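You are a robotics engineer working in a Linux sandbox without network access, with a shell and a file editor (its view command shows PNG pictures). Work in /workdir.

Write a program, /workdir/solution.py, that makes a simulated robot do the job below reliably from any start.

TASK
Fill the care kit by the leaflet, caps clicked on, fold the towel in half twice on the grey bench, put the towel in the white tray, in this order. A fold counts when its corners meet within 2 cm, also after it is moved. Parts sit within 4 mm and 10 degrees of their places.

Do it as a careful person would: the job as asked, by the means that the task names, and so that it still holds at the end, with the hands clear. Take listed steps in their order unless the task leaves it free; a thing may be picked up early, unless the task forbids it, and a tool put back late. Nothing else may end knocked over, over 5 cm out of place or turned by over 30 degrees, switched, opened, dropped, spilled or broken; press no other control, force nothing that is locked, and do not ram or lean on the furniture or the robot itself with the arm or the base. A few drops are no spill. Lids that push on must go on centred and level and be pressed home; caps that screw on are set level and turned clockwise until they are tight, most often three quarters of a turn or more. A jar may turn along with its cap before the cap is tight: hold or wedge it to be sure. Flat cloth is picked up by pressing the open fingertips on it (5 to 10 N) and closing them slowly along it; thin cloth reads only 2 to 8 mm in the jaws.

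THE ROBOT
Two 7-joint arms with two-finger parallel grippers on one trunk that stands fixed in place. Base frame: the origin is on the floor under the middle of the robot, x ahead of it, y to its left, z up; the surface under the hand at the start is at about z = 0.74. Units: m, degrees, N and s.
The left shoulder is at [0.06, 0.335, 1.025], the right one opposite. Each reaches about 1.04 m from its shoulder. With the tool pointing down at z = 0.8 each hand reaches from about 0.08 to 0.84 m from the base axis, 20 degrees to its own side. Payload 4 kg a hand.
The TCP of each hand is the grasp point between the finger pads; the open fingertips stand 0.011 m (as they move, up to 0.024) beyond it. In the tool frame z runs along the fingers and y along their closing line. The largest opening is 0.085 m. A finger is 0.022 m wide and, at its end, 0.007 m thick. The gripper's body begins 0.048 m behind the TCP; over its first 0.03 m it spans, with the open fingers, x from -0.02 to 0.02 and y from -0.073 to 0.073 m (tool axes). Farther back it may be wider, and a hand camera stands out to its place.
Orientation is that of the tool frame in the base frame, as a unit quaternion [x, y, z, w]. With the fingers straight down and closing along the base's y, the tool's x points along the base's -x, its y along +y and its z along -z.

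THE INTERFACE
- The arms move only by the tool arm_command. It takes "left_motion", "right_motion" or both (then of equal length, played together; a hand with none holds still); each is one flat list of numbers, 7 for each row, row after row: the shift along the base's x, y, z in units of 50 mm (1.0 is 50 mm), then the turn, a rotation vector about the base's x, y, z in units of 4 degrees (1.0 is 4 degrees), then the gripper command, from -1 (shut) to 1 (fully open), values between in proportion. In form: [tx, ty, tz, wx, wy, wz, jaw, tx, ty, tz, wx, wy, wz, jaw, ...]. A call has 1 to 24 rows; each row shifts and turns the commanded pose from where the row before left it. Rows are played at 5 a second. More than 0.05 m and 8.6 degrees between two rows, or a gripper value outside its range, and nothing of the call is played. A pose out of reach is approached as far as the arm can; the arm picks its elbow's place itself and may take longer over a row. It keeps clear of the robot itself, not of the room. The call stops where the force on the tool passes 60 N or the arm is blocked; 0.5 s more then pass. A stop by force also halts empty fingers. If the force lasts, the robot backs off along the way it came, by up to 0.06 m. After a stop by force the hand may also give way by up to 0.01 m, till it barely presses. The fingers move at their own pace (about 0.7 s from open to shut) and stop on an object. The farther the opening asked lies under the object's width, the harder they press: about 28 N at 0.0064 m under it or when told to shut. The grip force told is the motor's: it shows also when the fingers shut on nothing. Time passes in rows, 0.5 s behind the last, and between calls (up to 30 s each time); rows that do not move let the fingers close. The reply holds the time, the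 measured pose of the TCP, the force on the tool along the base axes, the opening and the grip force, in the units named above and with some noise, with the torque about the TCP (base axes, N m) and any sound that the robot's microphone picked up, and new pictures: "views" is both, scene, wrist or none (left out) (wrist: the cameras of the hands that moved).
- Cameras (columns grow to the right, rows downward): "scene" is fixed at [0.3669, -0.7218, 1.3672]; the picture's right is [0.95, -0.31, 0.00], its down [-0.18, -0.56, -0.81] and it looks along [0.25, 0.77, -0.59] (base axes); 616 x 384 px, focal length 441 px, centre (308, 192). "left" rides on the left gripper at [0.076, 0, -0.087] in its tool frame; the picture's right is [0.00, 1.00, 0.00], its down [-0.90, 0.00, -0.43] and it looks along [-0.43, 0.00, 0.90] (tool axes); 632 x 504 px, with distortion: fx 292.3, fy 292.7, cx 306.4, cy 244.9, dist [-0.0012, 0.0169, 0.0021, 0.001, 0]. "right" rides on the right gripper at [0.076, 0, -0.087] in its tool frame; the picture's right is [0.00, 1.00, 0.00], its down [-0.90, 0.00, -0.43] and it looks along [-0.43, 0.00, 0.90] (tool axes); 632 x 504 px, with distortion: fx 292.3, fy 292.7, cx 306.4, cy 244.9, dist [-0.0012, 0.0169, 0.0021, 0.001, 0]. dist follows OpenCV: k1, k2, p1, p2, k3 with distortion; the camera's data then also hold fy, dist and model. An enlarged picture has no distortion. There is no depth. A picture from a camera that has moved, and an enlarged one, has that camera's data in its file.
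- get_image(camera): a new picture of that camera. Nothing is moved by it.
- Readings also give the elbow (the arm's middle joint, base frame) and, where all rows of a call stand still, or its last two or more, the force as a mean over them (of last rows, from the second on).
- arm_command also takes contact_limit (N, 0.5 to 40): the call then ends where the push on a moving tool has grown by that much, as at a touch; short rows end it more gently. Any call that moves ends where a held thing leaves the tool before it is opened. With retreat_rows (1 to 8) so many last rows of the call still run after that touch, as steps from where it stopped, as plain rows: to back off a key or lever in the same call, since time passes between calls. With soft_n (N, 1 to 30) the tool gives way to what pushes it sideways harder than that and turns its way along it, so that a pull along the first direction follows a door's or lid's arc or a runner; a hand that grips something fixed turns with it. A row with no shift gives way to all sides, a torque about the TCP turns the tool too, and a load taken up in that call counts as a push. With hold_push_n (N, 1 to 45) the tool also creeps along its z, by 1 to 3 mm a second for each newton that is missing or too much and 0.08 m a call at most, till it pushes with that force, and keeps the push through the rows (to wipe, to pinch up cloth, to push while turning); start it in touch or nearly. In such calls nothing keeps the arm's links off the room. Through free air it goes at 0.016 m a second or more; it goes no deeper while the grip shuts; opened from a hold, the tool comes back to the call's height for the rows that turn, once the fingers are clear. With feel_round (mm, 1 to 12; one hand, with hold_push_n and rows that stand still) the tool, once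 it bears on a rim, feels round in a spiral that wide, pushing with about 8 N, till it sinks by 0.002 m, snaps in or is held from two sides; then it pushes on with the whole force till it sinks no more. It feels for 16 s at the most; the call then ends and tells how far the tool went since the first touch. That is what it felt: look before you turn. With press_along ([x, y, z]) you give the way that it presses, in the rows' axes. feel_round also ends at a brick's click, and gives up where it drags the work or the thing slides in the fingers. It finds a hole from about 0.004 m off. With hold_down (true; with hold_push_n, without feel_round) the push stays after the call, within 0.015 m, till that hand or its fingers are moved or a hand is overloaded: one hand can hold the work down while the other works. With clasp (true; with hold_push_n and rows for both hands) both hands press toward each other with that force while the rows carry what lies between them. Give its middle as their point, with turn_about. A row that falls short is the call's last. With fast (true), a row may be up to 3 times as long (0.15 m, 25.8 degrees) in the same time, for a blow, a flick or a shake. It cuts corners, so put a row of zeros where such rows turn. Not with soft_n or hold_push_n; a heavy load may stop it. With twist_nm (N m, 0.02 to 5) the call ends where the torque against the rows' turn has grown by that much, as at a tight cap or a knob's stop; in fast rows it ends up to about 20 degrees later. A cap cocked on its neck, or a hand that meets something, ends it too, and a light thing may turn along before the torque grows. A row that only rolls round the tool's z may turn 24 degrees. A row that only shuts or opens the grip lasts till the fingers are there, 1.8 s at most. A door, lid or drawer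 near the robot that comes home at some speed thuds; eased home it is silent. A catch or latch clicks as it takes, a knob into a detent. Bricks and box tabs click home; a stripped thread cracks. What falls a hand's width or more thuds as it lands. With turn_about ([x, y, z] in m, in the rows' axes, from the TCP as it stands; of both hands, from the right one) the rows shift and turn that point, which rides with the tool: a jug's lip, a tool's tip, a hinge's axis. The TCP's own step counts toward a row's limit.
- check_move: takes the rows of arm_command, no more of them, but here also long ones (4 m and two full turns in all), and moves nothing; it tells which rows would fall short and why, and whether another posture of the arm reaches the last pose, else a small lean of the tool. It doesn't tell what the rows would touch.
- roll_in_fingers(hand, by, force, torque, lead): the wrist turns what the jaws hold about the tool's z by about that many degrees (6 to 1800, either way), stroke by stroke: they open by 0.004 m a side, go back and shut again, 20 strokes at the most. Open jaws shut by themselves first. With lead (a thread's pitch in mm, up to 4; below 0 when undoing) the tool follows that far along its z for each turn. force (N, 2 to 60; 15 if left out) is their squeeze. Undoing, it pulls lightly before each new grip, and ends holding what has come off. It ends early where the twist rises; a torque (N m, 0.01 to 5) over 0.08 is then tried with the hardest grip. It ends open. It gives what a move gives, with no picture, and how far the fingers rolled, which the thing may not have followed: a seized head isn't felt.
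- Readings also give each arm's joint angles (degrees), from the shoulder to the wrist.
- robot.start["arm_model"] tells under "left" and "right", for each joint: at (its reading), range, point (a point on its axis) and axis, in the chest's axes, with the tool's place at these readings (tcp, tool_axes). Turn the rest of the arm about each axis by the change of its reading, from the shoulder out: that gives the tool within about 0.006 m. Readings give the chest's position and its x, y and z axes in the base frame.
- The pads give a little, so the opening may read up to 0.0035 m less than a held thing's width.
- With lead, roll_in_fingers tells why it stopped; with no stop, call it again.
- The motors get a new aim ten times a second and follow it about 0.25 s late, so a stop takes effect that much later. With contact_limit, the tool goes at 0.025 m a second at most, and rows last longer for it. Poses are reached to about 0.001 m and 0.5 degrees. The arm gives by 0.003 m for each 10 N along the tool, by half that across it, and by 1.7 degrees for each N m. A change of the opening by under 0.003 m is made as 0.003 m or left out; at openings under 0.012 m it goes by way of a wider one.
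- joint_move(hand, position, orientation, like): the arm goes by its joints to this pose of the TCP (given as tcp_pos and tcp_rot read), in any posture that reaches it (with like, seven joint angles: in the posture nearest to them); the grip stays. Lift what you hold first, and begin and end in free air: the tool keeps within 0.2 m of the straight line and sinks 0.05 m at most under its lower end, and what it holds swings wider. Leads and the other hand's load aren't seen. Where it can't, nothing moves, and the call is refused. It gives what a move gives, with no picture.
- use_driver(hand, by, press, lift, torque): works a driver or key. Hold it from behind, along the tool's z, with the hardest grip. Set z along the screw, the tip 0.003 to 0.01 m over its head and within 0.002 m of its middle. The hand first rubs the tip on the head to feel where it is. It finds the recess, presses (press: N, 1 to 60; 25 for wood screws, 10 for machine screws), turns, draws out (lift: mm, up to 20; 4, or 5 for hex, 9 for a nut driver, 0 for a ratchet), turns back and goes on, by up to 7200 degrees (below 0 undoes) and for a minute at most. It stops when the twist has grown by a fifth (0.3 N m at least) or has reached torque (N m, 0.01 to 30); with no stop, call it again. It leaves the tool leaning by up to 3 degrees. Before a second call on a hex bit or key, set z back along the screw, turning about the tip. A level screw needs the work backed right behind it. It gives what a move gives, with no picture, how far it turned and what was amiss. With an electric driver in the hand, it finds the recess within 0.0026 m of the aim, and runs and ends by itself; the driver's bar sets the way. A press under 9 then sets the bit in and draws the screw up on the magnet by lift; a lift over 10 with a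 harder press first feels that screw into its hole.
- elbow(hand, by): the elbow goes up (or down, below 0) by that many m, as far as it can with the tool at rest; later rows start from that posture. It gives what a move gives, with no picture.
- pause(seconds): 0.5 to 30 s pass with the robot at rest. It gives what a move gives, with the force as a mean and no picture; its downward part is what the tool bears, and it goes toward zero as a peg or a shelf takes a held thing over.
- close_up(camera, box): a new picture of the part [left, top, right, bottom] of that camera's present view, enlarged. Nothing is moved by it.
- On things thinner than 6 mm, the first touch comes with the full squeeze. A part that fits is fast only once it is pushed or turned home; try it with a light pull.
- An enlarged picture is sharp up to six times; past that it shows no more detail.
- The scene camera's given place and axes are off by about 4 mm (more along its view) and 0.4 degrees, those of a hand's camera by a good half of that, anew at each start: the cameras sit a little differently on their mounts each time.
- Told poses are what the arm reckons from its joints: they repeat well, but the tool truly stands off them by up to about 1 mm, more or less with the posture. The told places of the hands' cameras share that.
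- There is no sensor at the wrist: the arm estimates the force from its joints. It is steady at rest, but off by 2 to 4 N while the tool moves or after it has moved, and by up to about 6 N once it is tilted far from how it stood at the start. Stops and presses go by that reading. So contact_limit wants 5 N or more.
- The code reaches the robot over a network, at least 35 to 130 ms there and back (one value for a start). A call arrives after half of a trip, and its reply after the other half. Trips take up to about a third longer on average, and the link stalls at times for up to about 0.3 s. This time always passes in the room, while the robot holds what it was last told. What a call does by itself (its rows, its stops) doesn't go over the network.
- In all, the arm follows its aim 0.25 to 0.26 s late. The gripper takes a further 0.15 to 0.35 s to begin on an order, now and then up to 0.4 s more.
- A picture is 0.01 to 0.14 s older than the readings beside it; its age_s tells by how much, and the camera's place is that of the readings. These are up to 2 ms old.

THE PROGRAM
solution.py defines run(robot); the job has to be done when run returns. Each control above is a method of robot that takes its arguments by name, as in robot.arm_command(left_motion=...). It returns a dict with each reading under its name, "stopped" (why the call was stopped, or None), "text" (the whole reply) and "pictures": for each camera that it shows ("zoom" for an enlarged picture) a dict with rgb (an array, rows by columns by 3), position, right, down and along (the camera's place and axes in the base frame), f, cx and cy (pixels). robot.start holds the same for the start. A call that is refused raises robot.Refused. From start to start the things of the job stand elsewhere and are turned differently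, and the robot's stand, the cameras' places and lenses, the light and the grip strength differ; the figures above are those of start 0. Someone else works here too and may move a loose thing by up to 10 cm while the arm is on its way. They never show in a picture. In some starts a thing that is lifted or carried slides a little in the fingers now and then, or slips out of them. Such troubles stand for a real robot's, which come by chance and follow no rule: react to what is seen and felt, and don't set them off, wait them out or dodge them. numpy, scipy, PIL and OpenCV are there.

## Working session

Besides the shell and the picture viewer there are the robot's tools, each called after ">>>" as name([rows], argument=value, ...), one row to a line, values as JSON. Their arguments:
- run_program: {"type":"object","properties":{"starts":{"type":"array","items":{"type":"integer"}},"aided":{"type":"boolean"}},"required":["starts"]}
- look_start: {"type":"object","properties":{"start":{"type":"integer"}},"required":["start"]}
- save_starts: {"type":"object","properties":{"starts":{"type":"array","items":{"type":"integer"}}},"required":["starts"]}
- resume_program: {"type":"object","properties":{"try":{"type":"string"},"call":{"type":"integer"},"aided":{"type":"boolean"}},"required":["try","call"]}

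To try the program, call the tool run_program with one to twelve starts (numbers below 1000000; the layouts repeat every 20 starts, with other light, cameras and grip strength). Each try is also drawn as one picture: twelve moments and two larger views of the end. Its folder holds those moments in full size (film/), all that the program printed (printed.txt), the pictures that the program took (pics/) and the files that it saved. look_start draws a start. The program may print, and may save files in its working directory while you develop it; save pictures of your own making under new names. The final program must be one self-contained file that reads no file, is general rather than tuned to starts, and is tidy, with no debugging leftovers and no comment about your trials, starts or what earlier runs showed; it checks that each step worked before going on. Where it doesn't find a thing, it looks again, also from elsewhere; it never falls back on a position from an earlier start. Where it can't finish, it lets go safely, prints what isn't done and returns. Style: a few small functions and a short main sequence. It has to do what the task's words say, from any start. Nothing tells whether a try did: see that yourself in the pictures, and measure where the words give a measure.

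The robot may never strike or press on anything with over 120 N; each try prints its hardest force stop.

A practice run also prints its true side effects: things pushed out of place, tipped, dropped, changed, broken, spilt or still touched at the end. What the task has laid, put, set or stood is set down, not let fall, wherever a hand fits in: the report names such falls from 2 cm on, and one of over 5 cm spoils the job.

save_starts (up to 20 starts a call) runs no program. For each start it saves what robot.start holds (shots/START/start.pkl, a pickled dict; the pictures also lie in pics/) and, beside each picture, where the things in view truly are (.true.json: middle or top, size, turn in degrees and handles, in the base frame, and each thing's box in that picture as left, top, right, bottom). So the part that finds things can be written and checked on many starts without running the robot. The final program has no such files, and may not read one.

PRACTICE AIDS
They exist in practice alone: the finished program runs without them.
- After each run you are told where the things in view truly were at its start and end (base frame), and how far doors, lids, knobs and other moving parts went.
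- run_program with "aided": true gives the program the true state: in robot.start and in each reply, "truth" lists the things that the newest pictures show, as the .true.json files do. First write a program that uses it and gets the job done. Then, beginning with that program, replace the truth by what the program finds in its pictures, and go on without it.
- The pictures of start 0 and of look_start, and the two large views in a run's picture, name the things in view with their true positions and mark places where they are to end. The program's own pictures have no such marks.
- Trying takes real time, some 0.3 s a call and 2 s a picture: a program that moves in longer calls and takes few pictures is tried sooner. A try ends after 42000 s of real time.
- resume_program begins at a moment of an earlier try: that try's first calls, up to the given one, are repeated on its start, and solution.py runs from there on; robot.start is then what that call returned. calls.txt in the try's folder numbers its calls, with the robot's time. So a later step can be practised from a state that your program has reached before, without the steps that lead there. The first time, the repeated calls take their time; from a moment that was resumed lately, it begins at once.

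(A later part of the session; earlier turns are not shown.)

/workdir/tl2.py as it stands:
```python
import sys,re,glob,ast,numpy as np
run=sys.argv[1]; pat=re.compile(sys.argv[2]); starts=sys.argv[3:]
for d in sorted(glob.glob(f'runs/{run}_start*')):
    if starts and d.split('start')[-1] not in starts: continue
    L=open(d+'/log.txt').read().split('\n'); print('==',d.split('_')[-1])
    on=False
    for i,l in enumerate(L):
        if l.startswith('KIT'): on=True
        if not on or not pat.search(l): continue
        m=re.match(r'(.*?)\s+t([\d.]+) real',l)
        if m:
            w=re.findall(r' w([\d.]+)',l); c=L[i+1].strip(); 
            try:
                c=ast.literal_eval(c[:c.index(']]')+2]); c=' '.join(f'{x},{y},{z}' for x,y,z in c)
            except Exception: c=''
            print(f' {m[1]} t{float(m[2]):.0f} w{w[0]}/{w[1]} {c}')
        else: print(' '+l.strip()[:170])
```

>>> run_program(starts=[120,121,122,123,124,125,126,127,128,130,133,138], aided=true)

```text
start 120: the program ran to its end; ended at 239 s after 107 calls; force stops 0; side effects: none; picture: runs/049_start120/film.png
truly, at the start (base frame, m): white tray middle [0.571, -0.221, 0.751], turned 165.0 degrees; lens mist bottle middle [0.512, -0.21, 0.781], turned 165.0 degrees; black dust blower middle [0.622, -0.237, 0.79], turned 165.0 degrees; anti-fog dropper middle [0.643, -0.18, 0.774], turned 165.0 degrees; seal grease pot middle [0.585, -0.165, 0.761], turned 165.0 degrees; purple lens brush middle [0.527, -0.15, 0.773], turned 165.0 degrees; yellow swab tube middle [0.563, -0.223, 0.775], turned 165.0 degrees; blue mist cap middle [0.664, -0.128, 0.756], turned 165.0 degrees; green dropper cap middle [0.534, -0.094, 0.754], turned 165.0 degrees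; orange grease lid middle [0.618, -0.116, 0.749], turned 165.0 degrees; purple brush cap middle [0.573, -0.104, 0.757], turned 165.0 degrees; towel middle [0.605, 0.154, 0.766], its own corners [[0.695, 0.095, 0.742], [0.683, 0.203, 0.741], [0.529, 0.182, 0.741], [0.552, 0.093, 0.741]], 29% lying open; grey bench top [0.748, -0.236, 0.74], turned 90.0 degrees; white tray top [0.585, -0.168, 0.744], turned 165.0 degrees
truly, at the end (base frame, m): white tray middle [0.571, -0.221, 0.751], turned 165.0 degrees; lens mist bottle middle [0.512, -0.21, 0.781], turned 165.0 degrees; black dust blower middle [0.622, -0.237, 0.79], turned 165.0 degrees; anti-fog dropper middle [0.643, -0.18, 0.774], turned 165.0 degrees; seal grease pot middle [0.585, -0.165, 0.761], turned 165.0 degrees; purple lens brush middle [0.527, -0.15, 0.773], turned 165.0 degrees; yellow swab tube middle [0.563, -0.223, 0.775], turned 165.0 degrees; blue mist cap middle [0.664, -0.128, 0.756], turned 165.0 degrees; green dropper cap middle [0.534, -0.094, 0.754], turned 165.0 degrees; orange grease lid middle [0.618, -0.116, 0.749], turned 165.0 degrees; purple brush cap middle [0.573, -0.104, 0.757], turned 165.0 degrees; towel middle [0.514, 0.309, 0.738], its own corners [[0.443, 0.162, 0.741], [0.442, 0.412, 0.701], [0.441, 0.434, 0.708], [0.453, 0.16, 0.743]], 46% lying open; grey bench top [0.748, -0.236, 0.74], turned 90.0 degrees; white tray top [0.585, -0.168, 0.744], turned 165.0 degrees

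start 121: the program ran to its end; ended at 280 s after 137 calls; force stops 0; side effects: none; picture: runs/049_start121/film.png
truly, at the start (base frame, m): white tray middle [0.536, -0.372, 0.751], turned 1.0 degrees; lens mist bottle middle [0.596, -0.367, 0.781], turned 1.0 degrees; black dust blower middle [0.482, -0.37, 0.79], turned 1.0 degrees; anti-fog dropper middle [0.477, -0.43, 0.774], turned 1.0 degrees; seal grease pot middle [0.537, -0.43, 0.761], turned 1.0 degrees; purple lens brush middle [0.597, -0.429, 0.773], turned 1.0 degrees; yellow swab tube middle [0.543, -0.368, 0.775], turned 1.0 degrees; blue mist cap middle [0.471, -0.486, 0.756], turned 1.0 degrees; green dropper cap middle [0.605, -0.485, 0.754], turned 1.0 degrees; orange grease lid middle [0.518, -0.486, 0.749], turned 1.0 degrees; purple brush cap middle [0.565, -0.486, 0.757], turned 1.0 degrees; towel middle [0.494, 0.056, 0.768], its own corners [[0.596, 0.022, 0.742], [0.56, 0.118, 0.741], [0.413, 0.06, 0.742], [0.461, -0.016, 0.741]], 29% lying open; grey bench top [0.648, -0.286, 0.74], turned 90.0 degrees; white tray top [0.537, -0.427, 0.744], turned 1.0 degrees; care kit leaflet middle [0.772, -0.202, 0.873], turned -91.0 degrees; teal t-shirt middle [0.658, -0.806, 0.772], its own corners (two of the hem, then the upper outer ends) [[0.643, -0.72, 0.742], [0.661, -0.797, 0.741], [0.559, -0.854, 0.741], [0.732, -0.749, 0.741]], the middle of its top edge [0.63, -0.896, 0.742], 21% lying open
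truly, at the end (base frame, m): white tray middle [0.536, -0.372, 0.751], turned 1.0 degrees; lens mist bottle middle [0.55, -0.39, 0.759], turned -64.0 degrees; black dust blower middle [0.48, -0.366, 0.79], turned 6.0 degrees; anti-fog dropper middle [0.447, -0.423, 0.775], turned 29.0 degrees; purple lens brush middle [0.593, -0.468, 0.754], turned -11.0 degrees; blue mist cap middle [0.452, -0.497, 0.756], turned -18.0 degrees; green dropper cap middle [0.606, -0.486, 0.754], turned 1.0 degrees; orange grease lid middle [0.549, -0.507, 0.749], turned 31.0 degrees; purple brush cap middle [0.565, -0.486, 0.757], turned 1.0 degrees; towel middle [0.514, -0.429, 0.77], its own corners [[0.465, -0.503, 0.745], [0.457, -0.486, 0.767], [0.476, -0.516, 0.745], [0.467, -0.507, 0.746]], 19% lying open; white tray top [0.537, -0.427, 0.744], turned 1.0 degrees; care kit leaflet middle [0.772, -0.202, 0.873], turned -91.0 degrees; teal t-shirt middle [0.658, -0.806, 0.772], its own corners (two of the hem, then the upper outer ends) [[0.643, -0.72, 0.742], [0.661, -0.797, 0.741], [0.559, -0.854, 0.741], [0.732, -0.749, 0.741]], the middle of its top edge [0.63, -0.896, 0.742], 21% lying open

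start 122: the program ran to its end; ended at 274 s after 137 calls; force stops 0; side effects: none; picture: runs/049_start122/film.png
truly, at the start (base frame, m): white tray middle [0.555, -0.325, 0.751], turned 172.0 degrees; lens mist bottle middle [0.495, -0.321, 0.781], turned 172.0 degrees; black dust blower middle [0.608, -0.335, 0.79], turned 172.0 degrees; anti-fog dropper middle [0.622, -0.276, 0.774], turned 172.0 degrees; seal grease pot middle [0.563, -0.268, 0.761], turned 172.0 degrees; purple lens brush middle [0.503, -0.26, 0.773], turned 172.0 degrees; yellow swab tube middle [0.547, -0.328, 0.775], turned 172.0 degrees; blue mist cap middle [0.635, -0.221, 0.756], turned 172.0 degrees; green dropper cap middle [0.503, -0.203, 0.754], turned 172.0 degrees; orange grease lid middle [0.589, -0.215, 0.749], turned 172.0 degrees; purple brush cap middle [0.542, -0.209, 0.757], turned 172.0 degrees; towel middle [0.534, 0.06, 0.769], its own corners [[0.62, -0.006, 0.744], [0.615, 0.103, 0.741], [0.46, 0.092, 0.742], [0.479, 0.002, 0.741]], 28% lying open; grey bench top [0.698, -0.336, 0.74], turned 90.0 degrees; white tray top [0.562, -0.271, 0.744], turned 172.0 degrees; care kit leaflet middle [0.823, -0.236, 0.873], turned -90.0 degrees
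truly, at the end (base frame, m): white tray middle [0.555, -0.325, 0.751], turned 172.0 degrees; lens mist bottle middle [0.495, -0.321, 0.781], turned 172.0 degrees; black dust blower middle [0.57, -0.299, 0.766], turned -139.0 degrees; anti-fog dropper middle [0.622, -0.276, 0.774], turned 172.0 degrees; seal grease pot middle [0.562, -0.266, 0.761], turned 175.0 degrees; purple lens brush middle [0.484, -0.291, 0.754], turned 137.0 degrees; yellow swab tube middle [0.547, -0.329, 0.775], turned 171.0 degrees; blue mist cap middle [0.635, -0.221, 0.756], turned 172.0 degrees; green dropper cap middle [0.495, -0.2, 0.754], turned 169.0 degrees; orange grease lid middle [0.594, -0.211, 0.749], turned 177.0 degrees; purple brush cap middle [0.549, -0.194, 0.757], turned -171.0 degrees; towel middle [0.559, -0.266, 0.777], its own corners [[0.518, -0.206, 0.745], [0.514, -0.182, 0.762], [0.501, -0.213, 0.75], [0.52, -0.206, 0.746]], 16% lying open; grey bench top [0.698, -0.336, 0.74], turned 90.0 degrees; white tray top [0.562, -0.271, 0.744], turned 172.0 degrees; care kit leaflet middle [0.823, -0.236, 0.873], turned -90.0 degrees

start 123: the program ran to its end; ended at 377 s after 179 calls; force stops 0; side effects: none; picture: runs/049_start123/film.png
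truly, at the start (base frame, m): white tray middle [0.532, -0.418, 0.751], turned -14.0 degrees; lens mist bottle middle [0.591, -0.428, 0.781], turned -14.0 degrees; black dust blower middle [0.48, -0.403, 0.79], turned -14.0 degrees; anti-fog dropper middle [0.46, -0.46, 0.774], turned -14.0 degrees; seal grease pot middle [0.518, -0.474, 0.761], turned -14.0 degrees; purple lens brush middle [0.577, -0.489, 0.773], turned -14.0 degrees; yellow swab tube middle [0.54, -0.416, 0.775], turned -14.0 degrees; blue mist cap middle [0.441, -0.513, 0.756], turned -14.0 degrees; green dropper cap middle [0.571, -0.545, 0.754], turned -14.0 degrees; orange grease lid middle [0.487, -0.524, 0.749], turned -14.0 degrees; purple brush cap middle [0.532, -0.535, 0.757], turned -14.0 degrees; towel middle [0.608, 0.062, 0.767], its own corners [[0.701, 0.018, 0.741], [0.673, 0.116, 0.741], [0.528, 0.081, 0.741], [0.565, -0.004, 0.741]], 29% lying open; grey bench top [0.748, -0.336, 0.74], turned 90.0 degrees; white tray top [0.519, -0.471, 0.744], turned -14.0 degrees; care kit leaflet middle [0.871, -0.231, 0.873], turned -77.0 degrees
truly, at the end (base frame, m): white tray middle [0.532, -0.418, 0.751], turned -14.0 degrees; lens mist bottle middle [0.545, -0.441, 0.759], turned -75.0 degrees; black dust blower middle [0.48, -0.403, 0.79], turned -14.0 degrees; anti-fog dropper middle [0.428, -0.489, 0.755], turned -19.0 degrees; purple lens brush middle [0.563, -0.527, 0.754], turned -34.0 degrees; yellow swab tube middle [0.509, -0.423, 0.757], turned -40.0 degrees; blue mist cap middle [0.432, -0.521, 0.756], turned -17.0 degrees; green dropper cap middle [0.571, -0.546, 0.754], turned -13.0 degrees; orange grease lid middle [0.514, -0.553, 0.749], turned 24.0 degrees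; purple brush cap middle [0.536, -0.539, 0.757], turned 7.0 degrees; towel middle [0.502, -0.478, 0.768], its own corners [[0.451, -0.544, 0.753], [0.456, -0.547, 0.757], [0.444, -0.547, 0.762], [0.455, -0.507, 0.745]], 19% lying open; grey bench top [0.748, -0.336, 0.74], turned 90.0 degrees; white tray top [0.519, -0.471, 0.744], turned -14.0 degrees

start 124: the program ran to its end; ended at 278 s after 137 calls; force stops 0; side effects: none; picture: runs/049_start124/film.png
truly, at the start (base frame, m): white tray middle [0.471, -0.333, 0.751], turned -21.0 degrees; lens mist bottle middle [0.528, -0.351, 0.781], turned -21.0 degrees; black dust blower middle [0.421, -0.312, 0.79], turned -21.0 degrees; anti-fog dropper middle [0.394, -0.366, 0.774], turned -21.0 degrees; seal grease pot middle [0.45, -0.387, 0.761], turned -21.0 degrees; purple lens brush middle [0.506, -0.409, 0.773], turned -21.0 degrees; yellow swab tube middle [0.479, -0.332, 0.775], turned -21.0 degrees; blue mist cap middle [0.368, -0.416, 0.756], turned -21.0 degrees; green dropper cap middle [0.493, -0.464, 0.754], turned -21.0 degrees; orange grease lid middle [0.412, -0.433, 0.749], turned -21.0 degrees; purple brush cap middle [0.456, -0.449, 0.757], turned -21.0 degrees; towel middle [0.496, 0.055, 0.766], its own corners [[0.594, 0.018, 0.742], [0.575, 0.106, 0.741], [0.416, 0.062, 0.742], [0.464, -0.017, 0.741]], 29% lying open; grey bench top [0.698, -0.286, 0.74], turned 90.0 degrees; white tray top [0.451, -0.384, 0.744], turned -21.0 degrees; teal t-shirt middle [0.707, -0.806, 0.772], its own corners (two of the hem, then the upper outer ends) [[0.693, -0.721, 0.742], [0.711, -0.798, 0.741], [0.609, -0.854, 0.741], [0.781, -0.749, 0.741]], the middle of its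 top edge [0.679, -0.896, 0.742], 21% lying open
truly, at the end (base frame, m): white tray middle [0.471, -0.333, 0.751], turned -21.0 degrees; lens mist bottle middle [0.488, -0.384, 0.759], turned -43.0 degrees; black dust blower middle [0.421, -0.312, 0.79], turned -21.0 degrees; anti-fog dropper middle [0.394, -0.365, 0.774], turned -21.0 degrees; yellow swab tube middle [0.479, -0.332, 0.775], turned -20.0 degrees; blue mist cap middle [0.344, -0.433, 0.756], turned -21.0 degrees; green dropper cap middle [0.493, -0.464, 0.754], turned -21.0 degrees; purple brush cap middle [0.434, -0.471, 0.757], turned -40.0 degrees; towel middle [0.445, -0.402, 0.769], its own corners [[0.359, -0.411, 0.749], [0.356, -0.428, 0.75], [0.365, -0.437, 0.746], [0.374, -0.429, 0.745]], 19% lying open; grey bench top [0.698, -0.286, 0.74], turned 90.0 degrees; white tray top [0.451, -0.384, 0.744], turned -21.0 degrees

start 125: the program ran to its end; ended at 407 s after 189 calls; force stops 0; side effects: none; picture: runs/049_start125/film.png
truly, at the start (base frame, m): white tray middle [0.418, -0.404, 0.751], turned 83.0 degrees; lens mist bottle middle [0.421, -0.344, 0.781], turned 83.0 degrees; black dust blower middle [0.41, -0.458, 0.79], turned 83.0 degrees; anti-fog dropper middle [0.469, -0.471, 0.774], turned 83.0 degrees; seal grease pot middle [0.476, -0.411, 0.761], turned 83.0 degrees; purple lens brush middle [0.483, -0.352, 0.773], turned 83.0 degrees; yellow swab tube middle [0.415, -0.397, 0.775], turned 83.0 degrees; blue mist cap middle [0.524, -0.483, 0.756], turned 83.0 degrees; green dropper cap middle [0.54, -0.35, 0.754], turned 83.0 degrees; orange grease lid middle [0.529, -0.437, 0.749], turned 83.0 degrees; purple brush cap middle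 [0.535, -0.39, 0.757], turned 83.0 degrees; towel middle [0.478, 0.033, 0.767], its own corners [[0.577, -0.004, 0.742], [0.542, 0.095, 0.741], [0.397, 0.036, 0.742], [0.442, -0.038, 0.741]], 28% lying open; grey bench top [0.598, -0.336, 0.74], turned 90.0 degrees; white tray top [0.473, -0.411, 0.744], turned 83.0 degrees; care kit leaflet middle [0.724, -0.221, 0.873], turned -96.0 degrees
truly, at the end (base frame, m): white tray middle [0.418, -0.402, 0.751], turned 84.0 degrees; lens mist bottle middle [0.421, -0.342, 0.781], turned 84.0 degrees; black dust blower middle [0.438, -0.411, 0.766], turned 103.0 degrees; anti-fog dropper middle [0.47, -0.468, 0.774], turned 84.0 degrees; purple lens brush middle [0.504, -0.324, 0.754], turned 84.0 degrees; yellow swab tube middle [0.4, -0.361, 0.766], turned 74.0 degrees; blue mist cap middle [0.525, -0.48, 0.756], turned 84.0 degrees; green dropper cap middle [0.553, -0.331, 0.753], turned 161.0 degrees; orange grease lid middle [0.55, -0.446, 0.749], turned 35.0 degrees; purple brush cap middle [0.559, -0.418, 0.754], turned 174.0 degrees; towel middle [0.484, -0.388, 0.769], its own corners [[0.559, -0.345, 0.762], [0.521, -0.337, 0.759], [0.554, -0.323, 0.763], [0.545, -0.344, 0.746]], 19% lying open; grey bench top [0.598, -0.336, 0.74], turned 90.0 degrees; care kit leaflet middle [0.724, -0.221, 0.873], turned -96.0 degrees

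start 126: the program ran to its end; ended at 279 s after 135 calls; force stops 0; side effects: none; picture: runs/049_start126/film.png
truly, at the start (base frame, m): white tray middle [0.565, -0.218, 0.751], turned -14.0 degrees; lens mist bottle middle [0.624, -0.229, 0.781], turned -14.0 degrees; black dust blower middle [0.513, -0.203, 0.79], turned -14.0 degrees; anti-fog dropper middle [0.493, -0.259, 0.774], turned -14.0 degrees; seal grease pot middle [0.551, -0.274, 0.761], turned -14.0 degrees; purple lens brush middle [0.609, -0.289, 0.773], turned -14.0 degrees; yellow swab tube middle [0.573, -0.216, 0.775], turned -14.0 degrees; blue mist cap middle [0.473, -0.312, 0.756], turned -14.0 degrees; green dropper cap middle [0.603, -0.345, 0.754], turned -14.0 degrees; orange grease lid middle [0.519, -0.324, 0.749], turned -14.0 degrees; purple brush cap middle [0.564, -0.335, 0.757], turned -14.0 degrees; towel middle [0.511, 0.222, 0.769], its own corners [[0.609, 0.171, 0.744], [0.582, 0.27, 0.741], [0.433, 0.236, 0.742], [0.469, 0.169, 0.741]], 29% lying open; grey bench top [0.748, -0.186, 0.74], turned 90.0 degrees; white tray top [0.552, -0.271, 0.744], turned -14.0 degrees
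truly, at the end (base frame, m): white tray middle [0.555, -0.216, 0.751], turned -17.0 degrees; lens mist bottle middle [0.565, -0.24, 0.759], turned -78.0 degrees; black dust blower middle [0.504, -0.198, 0.79], turned -17.0 degrees; anti-fog dropper middle [0.449, -0.27, 0.756], turned -17.0 degrees; purple lens brush middle [0.596, -0.289, 0.773], turned -17.0 degrees; yellow swab tube middle [0.523, -0.224, 0.757], turned -70.0 degrees; blue mist cap middle [0.436, -0.317, 0.756], turned 27.0 degrees; green dropper cap middle [0.587, -0.345, 0.754], turned -17.0 degrees; orange grease lid middle [0.528, -0.344, 0.749], turned 29.0 degrees; purple brush cap middle [0.554, -0.34, 0.757], turned -23.0 degrees; towel middle [0.522, -0.276, 0.769], its own corners [[0.465, -0.31, 0.745], [0.471, -0.343, 0.759], [0.462, -0.343, 0.747], [0.467, -0.337, 0.745]], 17% lying open; grey bench top [0.748, -0.186, 0.74], turned 90.0 degrees; care kit leaflet middle [0.868, -0.064, 0.873], turned -91.0 degrees

start 127: the program ran to its end; ended at 196 s after 91 calls; force stops 0; side effects: none; picture: runs/049_start127/film.png
truly, at the start (base frame, m): white tray middle [0.628, -0.425, 0.751], turned 75.0 degrees; lens mist bottle middle [0.639, -0.366, 0.781], turned 75.0 degrees; black dust blower middle [0.612, -0.477, 0.79], turned 75.0 degrees; anti-fog dropper middle [0.669, -0.498, 0.774], turned 75.0 degrees; seal grease pot middle [0.684, -0.44, 0.761], turned 75.0 degrees; purple lens brush middle [0.699, -0.382, 0.773], turned 75.0 degrees; yellow swab tube middle [0.626, -0.417, 0.775], turned 75.0 degrees; blue mist cap middle [0.722, -0.518, 0.756], turned 75.0 degrees; green dropper cap middle [0.755, -0.388, 0.754], turned 75.0 degrees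; orange grease lid middle [0.734, -0.472, 0.749], turned 75.0 degrees; purple brush cap middle [0.745, -0.427, 0.757], turned 75.0 degrees; towel middle [0.546, 0.017, 0.77], its own corners [[0.637, -0.042, 0.745], [0.622, 0.064, 0.741], [0.468, 0.039, 0.742], [0.494, -0.046, 0.741]], 28% lying open; grey bench top [0.798, -0.386, 0.74], turned 90.0 degrees; white tray top [0.681, -0.439, 0.744], turned 75.0 degrees
truly, at the end (base frame, m): white tray middle [0.628, -0.425, 0.751], turned 75.0 degrees; lens mist bottle middle [0.639, -0.366, 0.781], turned 75.0 degrees; black dust blower middle [0.612, -0.477, 0.79], turned 75.0 degrees; anti-fog dropper middle [0.669, -0.498, 0.774], turned 75.0 degrees; seal grease pot middle [0.684, -0.44, 0.761], turned 75.0 degrees; purple lens brush middle [0.699, -0.382, 0.773], turned 75.0 degrees; yellow swab tube middle [0.626, -0.417, 0.775], turned 75.0 degrees; blue mist cap middle [0.722, -0.518, 0.756], turned 75.0 degrees; green dropper cap middle [0.755, -0.388, 0.754], turned 75.0 degrees; orange grease lid middle [0.734, -0.472, 0.749], turned 75.0 degrees; purple brush cap middle [0.745, -0.427, 0.757], turned 75.0 degrees; towel middle [0.56, 0.166, 0.737], its own corners [[0.49, 0.02, 0.742], [0.49, 0.272, 0.691], [0.486, 0.288, 0.704], [0.491, 0.021, 0.744]], 42% lying open; grey bench top [0.798, -0.386, 0.74], turned 90.0 degrees; white tray top [0.681, -0.439, 0.744], turned 75.0 degrees

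start 128: the program ran to its end; ended at 282 s after 137 calls; force stops 0; side effects: ck spray cap on the floor; picture: runs/049_start128/film.png
truly, at the start (base frame, m): white tray middle [0.346, -0.428, 0.751], turned -10.0 degrees; lens mist bottle middle [0.406, -0.434, 0.781], turned -10.0 degrees; black dust blower middle [0.293, -0.417, 0.79], turned -10.0 degrees; anti-fog dropper middle [0.277, -0.475, 0.774], turned -10.0 degrees; seal grease pot middle [0.336, -0.485, 0.761], turned -10.0 degrees; purple lens brush middle [0.395, -0.495, 0.773], turned -10.0 degrees; yellow swab tube middle [0.353, -0.425, 0.775], turned -10.0 degrees; blue mist cap middle [0.261, -0.529, 0.756], turned -10.0 degrees; green dropper cap middle [0.393, -0.552, 0.754], turned -10.0 degrees; orange grease lid middle [0.308, -0.537, 0.749], turned -10.0 degrees; purple brush cap middle [0.354, -0.545, 0.757], turned -10.0 degrees; towel middle [0.402, 0.022, 0.769], its own corners [[0.505, -0.005, 0.744], [0.477, 0.084, 0.741], [0.321, 0.021, 0.742], [0.375, -0.054, 0.741]], 29% lying open; grey bench top [0.598, -0.336, 0.74], turned 90.0 degrees; white tray top [0.336, -0.482, 0.744], turned -10.0 degrees; care kit leaflet middle [0.722, -0.206, 0.873], turned -85.0 degrees; teal t-shirt middle [0.608, -0.856, 0.772], its own corners (two of the hem, then the upper outer ends) [[0.593, -0.77, 0.742], [0.612, -0.847, 0.741], [0.509, -0.904, 0.741], [0.682, -0.799, 0.741]], the middle of its top edge [0.58, -0.946, 0.742], 21% lying open
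truly, at the end (base frame, m): white tray middle [0.346, -0.428, 0.751], turned -10.0 degrees; lens mist bottle middle [0.363, -0.451, 0.759], turned -68.0 degrees; black dust blower middle [0.293, -0.416, 0.79], turned -10.0 degrees; anti-fog dropper middle [0.263, -0.429, 0.756], turned 11.0 degrees; purple lens brush middle [0.395, -0.495, 0.773], turned -10.0 degrees; yellow swab tube middle [0.326, -0.442, 0.758], turned -43.0 degrees; blue mist cap middle [-0.256, -0.796, 0.012], turned 25.0 degrees; green dropper cap middle [0.393, -0.552, 0.754], turned -10.0 degrees; orange grease lid middle [0.322, -0.561, 0.749], turned 3.0 degrees; purple brush cap middle [0.356, -0.569, 0.754], turned -21.0 degrees; towel middle [0.321, -0.493, 0.772], its own corners [[0.263, -0.544, 0.745], [0.254, -0.549, 0.762], [0.248, -0.552, 0.748], [0.258, -0.549, 0.746]], 18% lying open; grey bench top [0.598, -0.336, 0.74], turned 90.0 degrees

start 130: the program ran to its end; ended at 314 s after 152 calls; force stops 0; side effects: none; picture: runs/049_start130/film.png
truly, at the start (base frame, m): white tray middle [0.36, -0.478, 0.751], turned 17.0 degrees; lens mist bottle middle [0.416, -0.456, 0.781], turned 17.0 degrees; black dust blower middle [0.308, -0.492, 0.79], turned 17.0 degrees; anti-fog dropper middle [0.32, -0.551, 0.774], turned 17.0 degrees; seal grease pot middle [0.377, -0.533, 0.761], turned 17.0 degrees; purple lens brush middle [0.435, -0.516, 0.773], turned 17.0 degrees; yellow swab tube middle [0.366, -0.472, 0.775], turned 17.0 degrees; blue mist cap middle [0.33, -0.606, 0.756], turned 17.0 degrees; green dropper cap middle [0.459, -0.567, 0.754], turned 17.0 degrees; orange grease lid middle [0.375, -0.592, 0.749], turned 17.0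 degrees; purple brush cap middle [0.42, -0.579, 0.757], turned 17.0 degrees; towel middle [0.396, -0.045, 0.769], its own corners [[0.502, -0.065, 0.744], [0.443, 0.029, 0.741], [0.315, -0.055, 0.741], [0.375, -0.122, 0.741]], 28% lying open; grey bench top [0.598, -0.386, 0.74], turned 90.0 degrees; white tray top [0.376, -0.53, 0.744], turned 17.0 degrees; care kit leaflet middle [0.721, -0.253, 0.873], turned -98.0 degrees
truly, at the end (base frame, m): white tray middle [0.36, -0.478, 0.751], turned 17.0 degrees; lens mist bottle middle [0.414, -0.507, 0.762], turned -11.0 degrees; black dust blower middle [0.308, -0.492, 0.79], turned 17.0 degrees; anti-fog dropper middle [0.293, -0.518, 0.756], turned 59.0 degrees; yellow swab tube middle [0.355, -0.506, 0.757], turned -27.0 degrees; blue mist cap middle [0.32, -0.632, 0.761], turned -68.0 degrees; green dropper cap middle [0.475, -0.578, 0.753], turned 54.0 degrees; orange grease lid middle [0.407, -0.605, 0.749], turned 54.0 degrees; purple brush cap middle [0.439, -0.597, 0.754], turned 5.0 degrees; towel middle [0.387, -0.553, 0.769], its own corners [[0.336, -0.573, 0.746], [0.325, -0.621, 0.757], [0.335, -0.632, 0.745], [0.344, -0.607, 0.745]], 18% lying open; grey bench top [0.598, -0.386, 0.74], turned 90.0 degrees; white tray top [0.376, -0.53, 0.744], turned 17.0 degrees

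start 133: the program ran to its end; ended at 268 s after 137 calls; force stops 0; side effects: none; picture: runs/049_start133/film.png
truly, at the start (base frame, m): white tray middle [0.503, -0.4, 0.751], turned -90.0 degrees; lens mist bottle middle [0.507, -0.46, 0.781], turned -90.0 degrees; black dust blower middle [0.505, -0.346, 0.79], turned -90.0 degrees; anti-fog dropper middle [0.445, -0.34, 0.774], turned -90.0 degrees; seal grease pot middle [0.445, -0.4, 0.761], turned -90.0 degrees; purple lens brush middle [0.445, -0.46, 0.773], turned -90.0 degrees; yellow swab tube middle [0.507, -0.407, 0.775], turned -90.0 degrees; blue mist cap middle [0.389, -0.334, 0.756], turned -90.0 degrees; green dropper cap middle [0.389, -0.468, 0.754], turned -90.0 degrees; orange grease lid middle [0.389, -0.381, 0.749], turned -90.0 degrees; purple brush cap middle [0.389, -0.428, 0.757], turned -90.0 degrees; towel middle [0.531, 0.025, 0.768], its own corners [[0.625, -0.022, 0.744], [0.596, 0.074, 0.741], [0.448, 0.036, 0.741], [0.487, -0.046, 0.741]], 29% lying open; grey bench top [0.698, -0.336, 0.74], turned 90.0 degrees; white tray top [0.448, -0.4, 0.744], turned -90.0 degrees; care kit leaflet middle [0.825, -0.217, 0.873], turned -85.0 degrees
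truly, at the end (base frame, m): white tray middle [0.503, -0.4, 0.751], turned -90.0 degrees; lens mist bottle middle [0.482, -0.413, 0.759], turned -152.0 degrees; black dust blower middle [0.509, -0.344, 0.79], turned -89.0 degrees; anti-fog dropper middle [0.495, -0.316, 0.755], turned -77.0 degrees; purple lens brush middle [0.445, -0.46, 0.773], turned -90.0 degrees; blue mist cap middle [0.384, -0.322, 0.756], turned -86.0 degrees; green dropper cap middle [0.389, -0.468, 0.754], turned -90.0 degrees; orange grease lid middle [0.369, -0.412, 0.749], turned -59.0 degrees; purple brush cap middle [0.389, -0.428, 0.757], turned -86.0 degrees; towel middle [0.451, -0.386, 0.772], its own corners [[0.375, -0.351, 0.755], [0.393, -0.33, 0.766], [0.372, -0.331, 0.754], [0.377, -0.344, 0.757]], 20% lying open; grey bench top [0.698, -0.336, 0.74], turned 90.0 degrees; care kit leaflet middle [0.825, -0.217, 0.873], turned -85.0 degrees

start 138: the program ran to its end; ended at 218 s after 92 calls; force stops 0; side effects: none; picture: runs/049_start138/film.png
truly, at the start (base frame, m): white tray middle [0.531, -0.253, 0.751], turned -8.0 degrees; lens mist bottle middle [0.591, -0.258, 0.781], turned -8.0 degrees; black dust blower middle [0.478, -0.243, 0.79], turned -8.0 degrees; anti-fog dropper middle [0.463, -0.301, 0.774], turned -8.0 degrees; seal grease pot middle [0.523, -0.31, 0.761], turned -8.0 degrees; purple lens brush middle [0.582, -0.319, 0.773], turned -8.0 degrees; yellow swab tube middle [0.539, -0.25, 0.775], turned -8.0 degrees; blue mist cap middle [0.449, -0.356, 0.756], turned -8.0 degrees; green dropper cap middle [0.582, -0.376, 0.754], turned -8.0 degrees; orange grease lid middle [0.495, -0.363, 0.749], turned -8.0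 degrees; purple brush cap middle [0.542, -0.37, 0.757], turned -8.0 degrees; towel middle [0.437, 0.196, 0.77], its own corners [[0.532, 0.142, 0.745], [0.509, 0.238, 0.741], [0.358, 0.21, 0.742], [0.391, 0.128, 0.741]], 29% lying open; grey bench top [0.648, -0.186, 0.74], turned 90.0 degrees; white tray top [0.523, -0.307, 0.744], turned -8.0 degrees; care kit leaflet middle [0.773, -0.064, 0.873], turned -88.0 degrees
truly, at the end (base frame, m): white tray middle [0.531, -0.253, 0.751], turned -8.0 degrees; lens mist bottle middle [0.591, -0.258, 0.781], turned -8.0 degrees; black dust blower middle [0.478, -0.243, 0.79], turned -8.0 degrees; anti-fog dropper middle [0.463, -0.301, 0.774], turned -8.0 degrees; seal grease pot middle [0.523, -0.31, 0.761], turned -8.0 degrees; purple lens brush middle [0.582, -0.319, 0.773], turned -8.0 degrees; yellow swab tube middle [0.539, -0.25, 0.775], turned -8.0 degrees; blue mist cap middle [0.449, -0.356, 0.756], turned -8.0 degrees; green dropper cap middle [0.582, -0.376, 0.754], turned -8.0 degrees; orange grease lid middle [0.495, -0.363, 0.749], turned -8.0 degrees; purple brush cap middle [0.542, -0.37, 0.757], turned -8.0 degrees; towel middle [0.48, 0.219, 0.744], its own corners [[0.346, 0.149, 0.769], [0.363, 0.359, 0.741], [0.654, 0.322, 0.741], [0.517, 0.065, 0.744]], 76% lying open; grey bench top [0.648, -0.186, 0.74], turned 90.0 degrees; white tray top [0.523, -0.307, 0.744], turned -8.0 degrees; care kit leaflet middle [0.773, -0.064, 0.873], turned -88.0 degrees
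```

```bash
cd /workdir; python3 tl2.py 049 '^KIT|^look|SPOILT|anew|Not done|!!|edge |gripped|^span|off \[' | cut -c1-130 | sed -e 's/ w[0-9.]*\/[0-9.]* .*,.*,.*,.* .*//' | awk '/^==/{printf "\n%s",$0;next}{printf " |%s",$0}' | cut -c1-1200
```

```text
== start120 | KIT done 16.7 (0.055, False, True) | look area 0.0234 t38 | span 0.152 | look area 0.0639 t78 | right off [[-28, 4, -21]] | edge 0.0 overhang 0.023 | gripped t131 | left off [[-29, 0, -21]] | span 0.243 | edge 0.0 overhang 0.016 | gripped t195 | edge 0.0 overhang 0.015 | gripped t222 | edge 0.0 overhang 0.012 | Beginning anew: the left hand did not get the towel's edge | look area 0.0363 t239 | Not done: fold the towel twice, put the towel in the tray (dev time limit).
== start121 | KIT done 16.7 (0.07, False, True) | look area 0.0223 t38 | span 0.182 | look area 0.0696 t78 | right off [[-29, -1, -20]] | edge 0.0 overhang 0.027 | gripped t133 | left off [[-25, 0, -26]] | span 0.241 | edge 0.0 overhang 0.023 | gripped t196 | left off [[-65, -13, -17], [-70, -2, -21]]
== start122 | KIT done 17.0 (0.055, True, True) | look area 0.0221 t37 | span 0.216 | look area 0.0733 t77 | right off [[-28, 1, -19]] | edge 0.0 overhang 0.024 | gripped t129 | left off [[-25, 0, -23]] | span 0.237 | edge 0.0 overhang 0.02 | gripped t195 | left off [[-27, -19, 8], [-56, -6, -21]]
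== start123 | KIT done 16.8 (0.07, True, True) | look area 0.0229 t39 | span 0.164 | look area 0.0724 t79 | right off [[-24, 1, -25]] | edge 0.0 overhang 0.024 | gripped t133 | left off [[-27, 1, -24]] | span 0.241 | Beginning anew: the corners are not clean | look area 0.0849 t170 | right off [[-28, 1, -23]] | edge -0.008 overhang 0.018 | gripped t223 | left off [[-15, 0, -14]] | span 0.246 | edge 0.0 overhang 0.018 | gripped t290 | left off [[-57, -2, -12], [-66, -7, -22]]
== start124 | KIT done 17.9 (0.055, False, False) | look area 0.0233 t40 | span 0.183 | look area 0.0704 t78 | right off [[-28, 2, -22]] | edge -0.001 overhang 0.023 | gripped t132 | left off [[-27, 1, -24]] | span 0.237 | edge 0.0 overhang 0.021 | gripped t197 | left off [[-50, -9, -21], [-55, -1, -13]]
== start125 | KIT done 39.5 (0.07, False, False) | look area 0.0222 t61 | span 0.17 | look area 0.0652 t102 | right off [[-27, 3, -20]] | edge 0.0 overhang 0.024 | gripped t156 | left off [[-26, 0, -25]] | span 0.242 | Beginning anew: the corners are not clean | look area 0.0832 t203 | right off [[-27, 6, -24]] | edge 0.0 overhang 0.015 | gripped t255 | left off [[-12, 0, 0]] | span 0.251 | edge 0.0 overhang 0.018 | gripped t323 | left off [[-49, 2, -1], [-65, -6, -25]]
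== start126 | KIT done 17.1 (0.055, True, False) | look area 0.0225 t38 | span 0.181 | look area 0.0749 t79 | right off [[-30, 9, -19]] | edge -0.001 overhang 0.022 | gripped t133 | left off [[-29, 1, -20]] | span 0.238 | edge 0.0 overhang 0.028 | gripped t194 | left off [[-32, -17, -23], [-56, 5, -24]]
== start127 | KIT done 17.2 (0.07, True, False) | look area 0.0219 t38 | span 0.171 | look area 0.0665 t77 | right off [[-27, 0, -24]] | edge -0.001 overhang 0.022 | gripped t132 | left off [[-30, 1, -20]] | span 0.242 | !! stopped in row 3 (left hand): the held thing left the tool; the commanded pose is now the measured one {'left': [0.546, 0.241, | edge 0.0 overhang 0.012 | edge 0.0 overhang 0.011 | edge 0.0 overhang 0.01 | Beginning anew: the left hand did not get the towel's edge | look area 0.0291 t196 | Not done: fold the towel twice, put the towel in the tray (dev time limit).
== start128 | KIT done 16.6 (0.055, False, True) | look area 0.0218 t38 | span 0.155 | look area 0.0669 t82 | right off [[-26, 8, -19]] | edge 0.0 overhang 0.024 | gripped t135 | left off [[-26, 0, -23]] | span 0.244 | edge 0.0 overhang 0.021 | gripped t196 | left off [[-50, -9, -21], [-58, -4, -19]] | !! stopped in row 3 (right hand): the held thing left the tool; the commanded pose is now the measured one {'right': [0.299, -0.5
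== start130 | KIT done 16.3 (0.07, False, True) | look area 0.0218 t38 | span 0.172 | look area 0.0682 t78 | right off [[-30, -2, -22]] | edge -0.001 overhang 0.025 | gripped t130 | left off [[-28, 1, -23]] | span 0.238 | edge 0.0 overhang 0.017 | gripped t202 | edge 0.0 overhang 0.014 | gripped t229 | left off [[-44, -26, 4], [-60, -6, -32]]
== start133 | KIT done 16.5 (0.055, True, True) | look area 0.0237 t38 | span 0.184 | look area 0.0735 t77 | right off [[-28, 4, -22]] | edge 0.0 overhang 0.024 | gripped t129 | left off [[-26, -1, -24]] | span 0.238 | edge -0.002 overhang 0.02 | gripped t186 | left off [[-40, -13, -20], [-56, 1, -23]]
== start138 | KIT done 16.6 (0.07, True, True) | look area 0.0225 t38 | span 0.19 | look area 0.0672 t79 | right off [[-27, 5, -22]] | edge 0.0 overhang 0.023 | gripped t133 | left off [[-26, 0, -22]] | span 0.245 | Beginning anew: the corners are not clean | look area 0.0854 t173 | right off [[-37, -1, -23]] | Beginning anew: a corner is not where it should be | look area 0.0656 t218 | Not done: fold the towel twice, put the towel in the tray (dev time limit).
```

```bash
cd /workdir && python3 z2.py 5 320 '049_121,122,123,124,125,126,128,130,133:FOLD2:left:w'; cat > pe.py <<'E'
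"""pair errors at the stages"""
import sys,glob,pickle,numpy as np,itertools
for d in sorted(glob.glob(f'runs/{sys.argv[1]}_start*')):
    out=[]; L=open(d+'/log.txt').read().split('\n'); k=0
    for i,l in enumerate(L):
        tag=l.split(' ')[0]
        if ' real' not in l or tag not in('off','landed','over','patted','laid','freed','unpinched','straddled','hung','END','ironed'): continue
        try: c=np.array(eval(L[i+1].strip().split(']]')[0]+']]'))
        except Exception: continue
        if tag=='landed': k=1; continue
        if tag=='over': k=2
        if k==1:
            i=np.argsort(c[:,1]); a=lambda p:(lambda q:(c[q[1]]-c[q[0]]).round().astype(int).tolist())(sorted(p,key=lambda j:c[j,2]))
            out.append(f"F1 L{a(i[2:])} R{a(i[:2])}")
        elif k==2:
            m=max(np.linalg.norm(a-b) for a,b in itertools.combinations(c,2)); m2=max(np.linalg.norm((a-b)[:2]) for a,b in itertools.combinations(c,2))
            out.append(f"{tag[:5]} {m:.0f}/{m2:.0f}")
    print(d.split('_start')[-1],' | '.join(out).replace(', ',','))
E
python3 pe.py 049
```

```text
10
120 F1 L[0,-4,2] R[10,-3,2]
121 F1 L[-1,0,6] R[2,-1,1] | over 27/27 | off 23/22 | patte 23/21 | strad 27/13 | hung 28/13 | laid 27/11 | freed 27/9 | unpin 35/25 | patte 42/36 | END 42/36
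122 F1 L[3,-6,13] R[-14,10,1] | over 60/58 | off 39/29 | patte 33/30 | strad 40/19 | hung 46/18 | laid 57/18 | freed 50/17 | unpin 33/28 | patte 36/34 | END 36/34
123 F1 L[12,-11,2] R[2,-4,10] | over 36/33 | off 34/32 | patte 35/34 | strad 28/16 | hung 35/16 | laid 33/23 | freed 33/30 | unpin 45/41 | patte 45/41 | END 45/41
124 F1 L[-1,-9,4] R[10,-5,7] | over 29/27 | off 28/28 | patte 27/27 | strad 18/18 | hung 22/17 | laid 24/23 | freed 26/26 | patte 27/27 | patte 27/27 | END 27/27
125 F1 L[-21,21,0] R[-5,2,8] | over 41/41 | off 39/39 | patte 40/40 | strad 35/34 | hung 35/35 | laid 35/35 | freed 33/32 | patte 36/36 | patte 39/39 | END 39/39
126 F1 L[-12,-9,10] R[-10,8,0] | over 54/36 | off 29/24 | patte 31/27 | strad 39/29 | hung 43/21 | laid 35/24 | freed 37/26 | patte 40/33 | patte 36/34 | END 36/34
127 F1 L[-4,-9,12] R[1,1,2]
128 F1 L[0,0,2] R[-5,2,0] | over 32/18 | off 21/11 | patte 19/11 | strad 14/12 | hung 26/19 | laid 29/19 | freed 23/14 | unpin 24/17 | patte 20/17 | END 20/17
130 F1 L[-1,-7,9] R[-8,4,0] | over 59/57 | off 41/40 | patte 40/40 | strad 31/26 | hung 35/26 | laid 46/37 | freed 49/47 | unpin 56/56 | patte 59/59 | END 59/59
133 F1 L[-4,-4,11] R[-6,4,2] | over 32/18 | off 16/11 | patte 13/9 | strad 17/13 | hung 16/13 | laid 14/12 | freed 31/21 | unpin 28/26 | patte 30/28 | END 30/28
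138 
```

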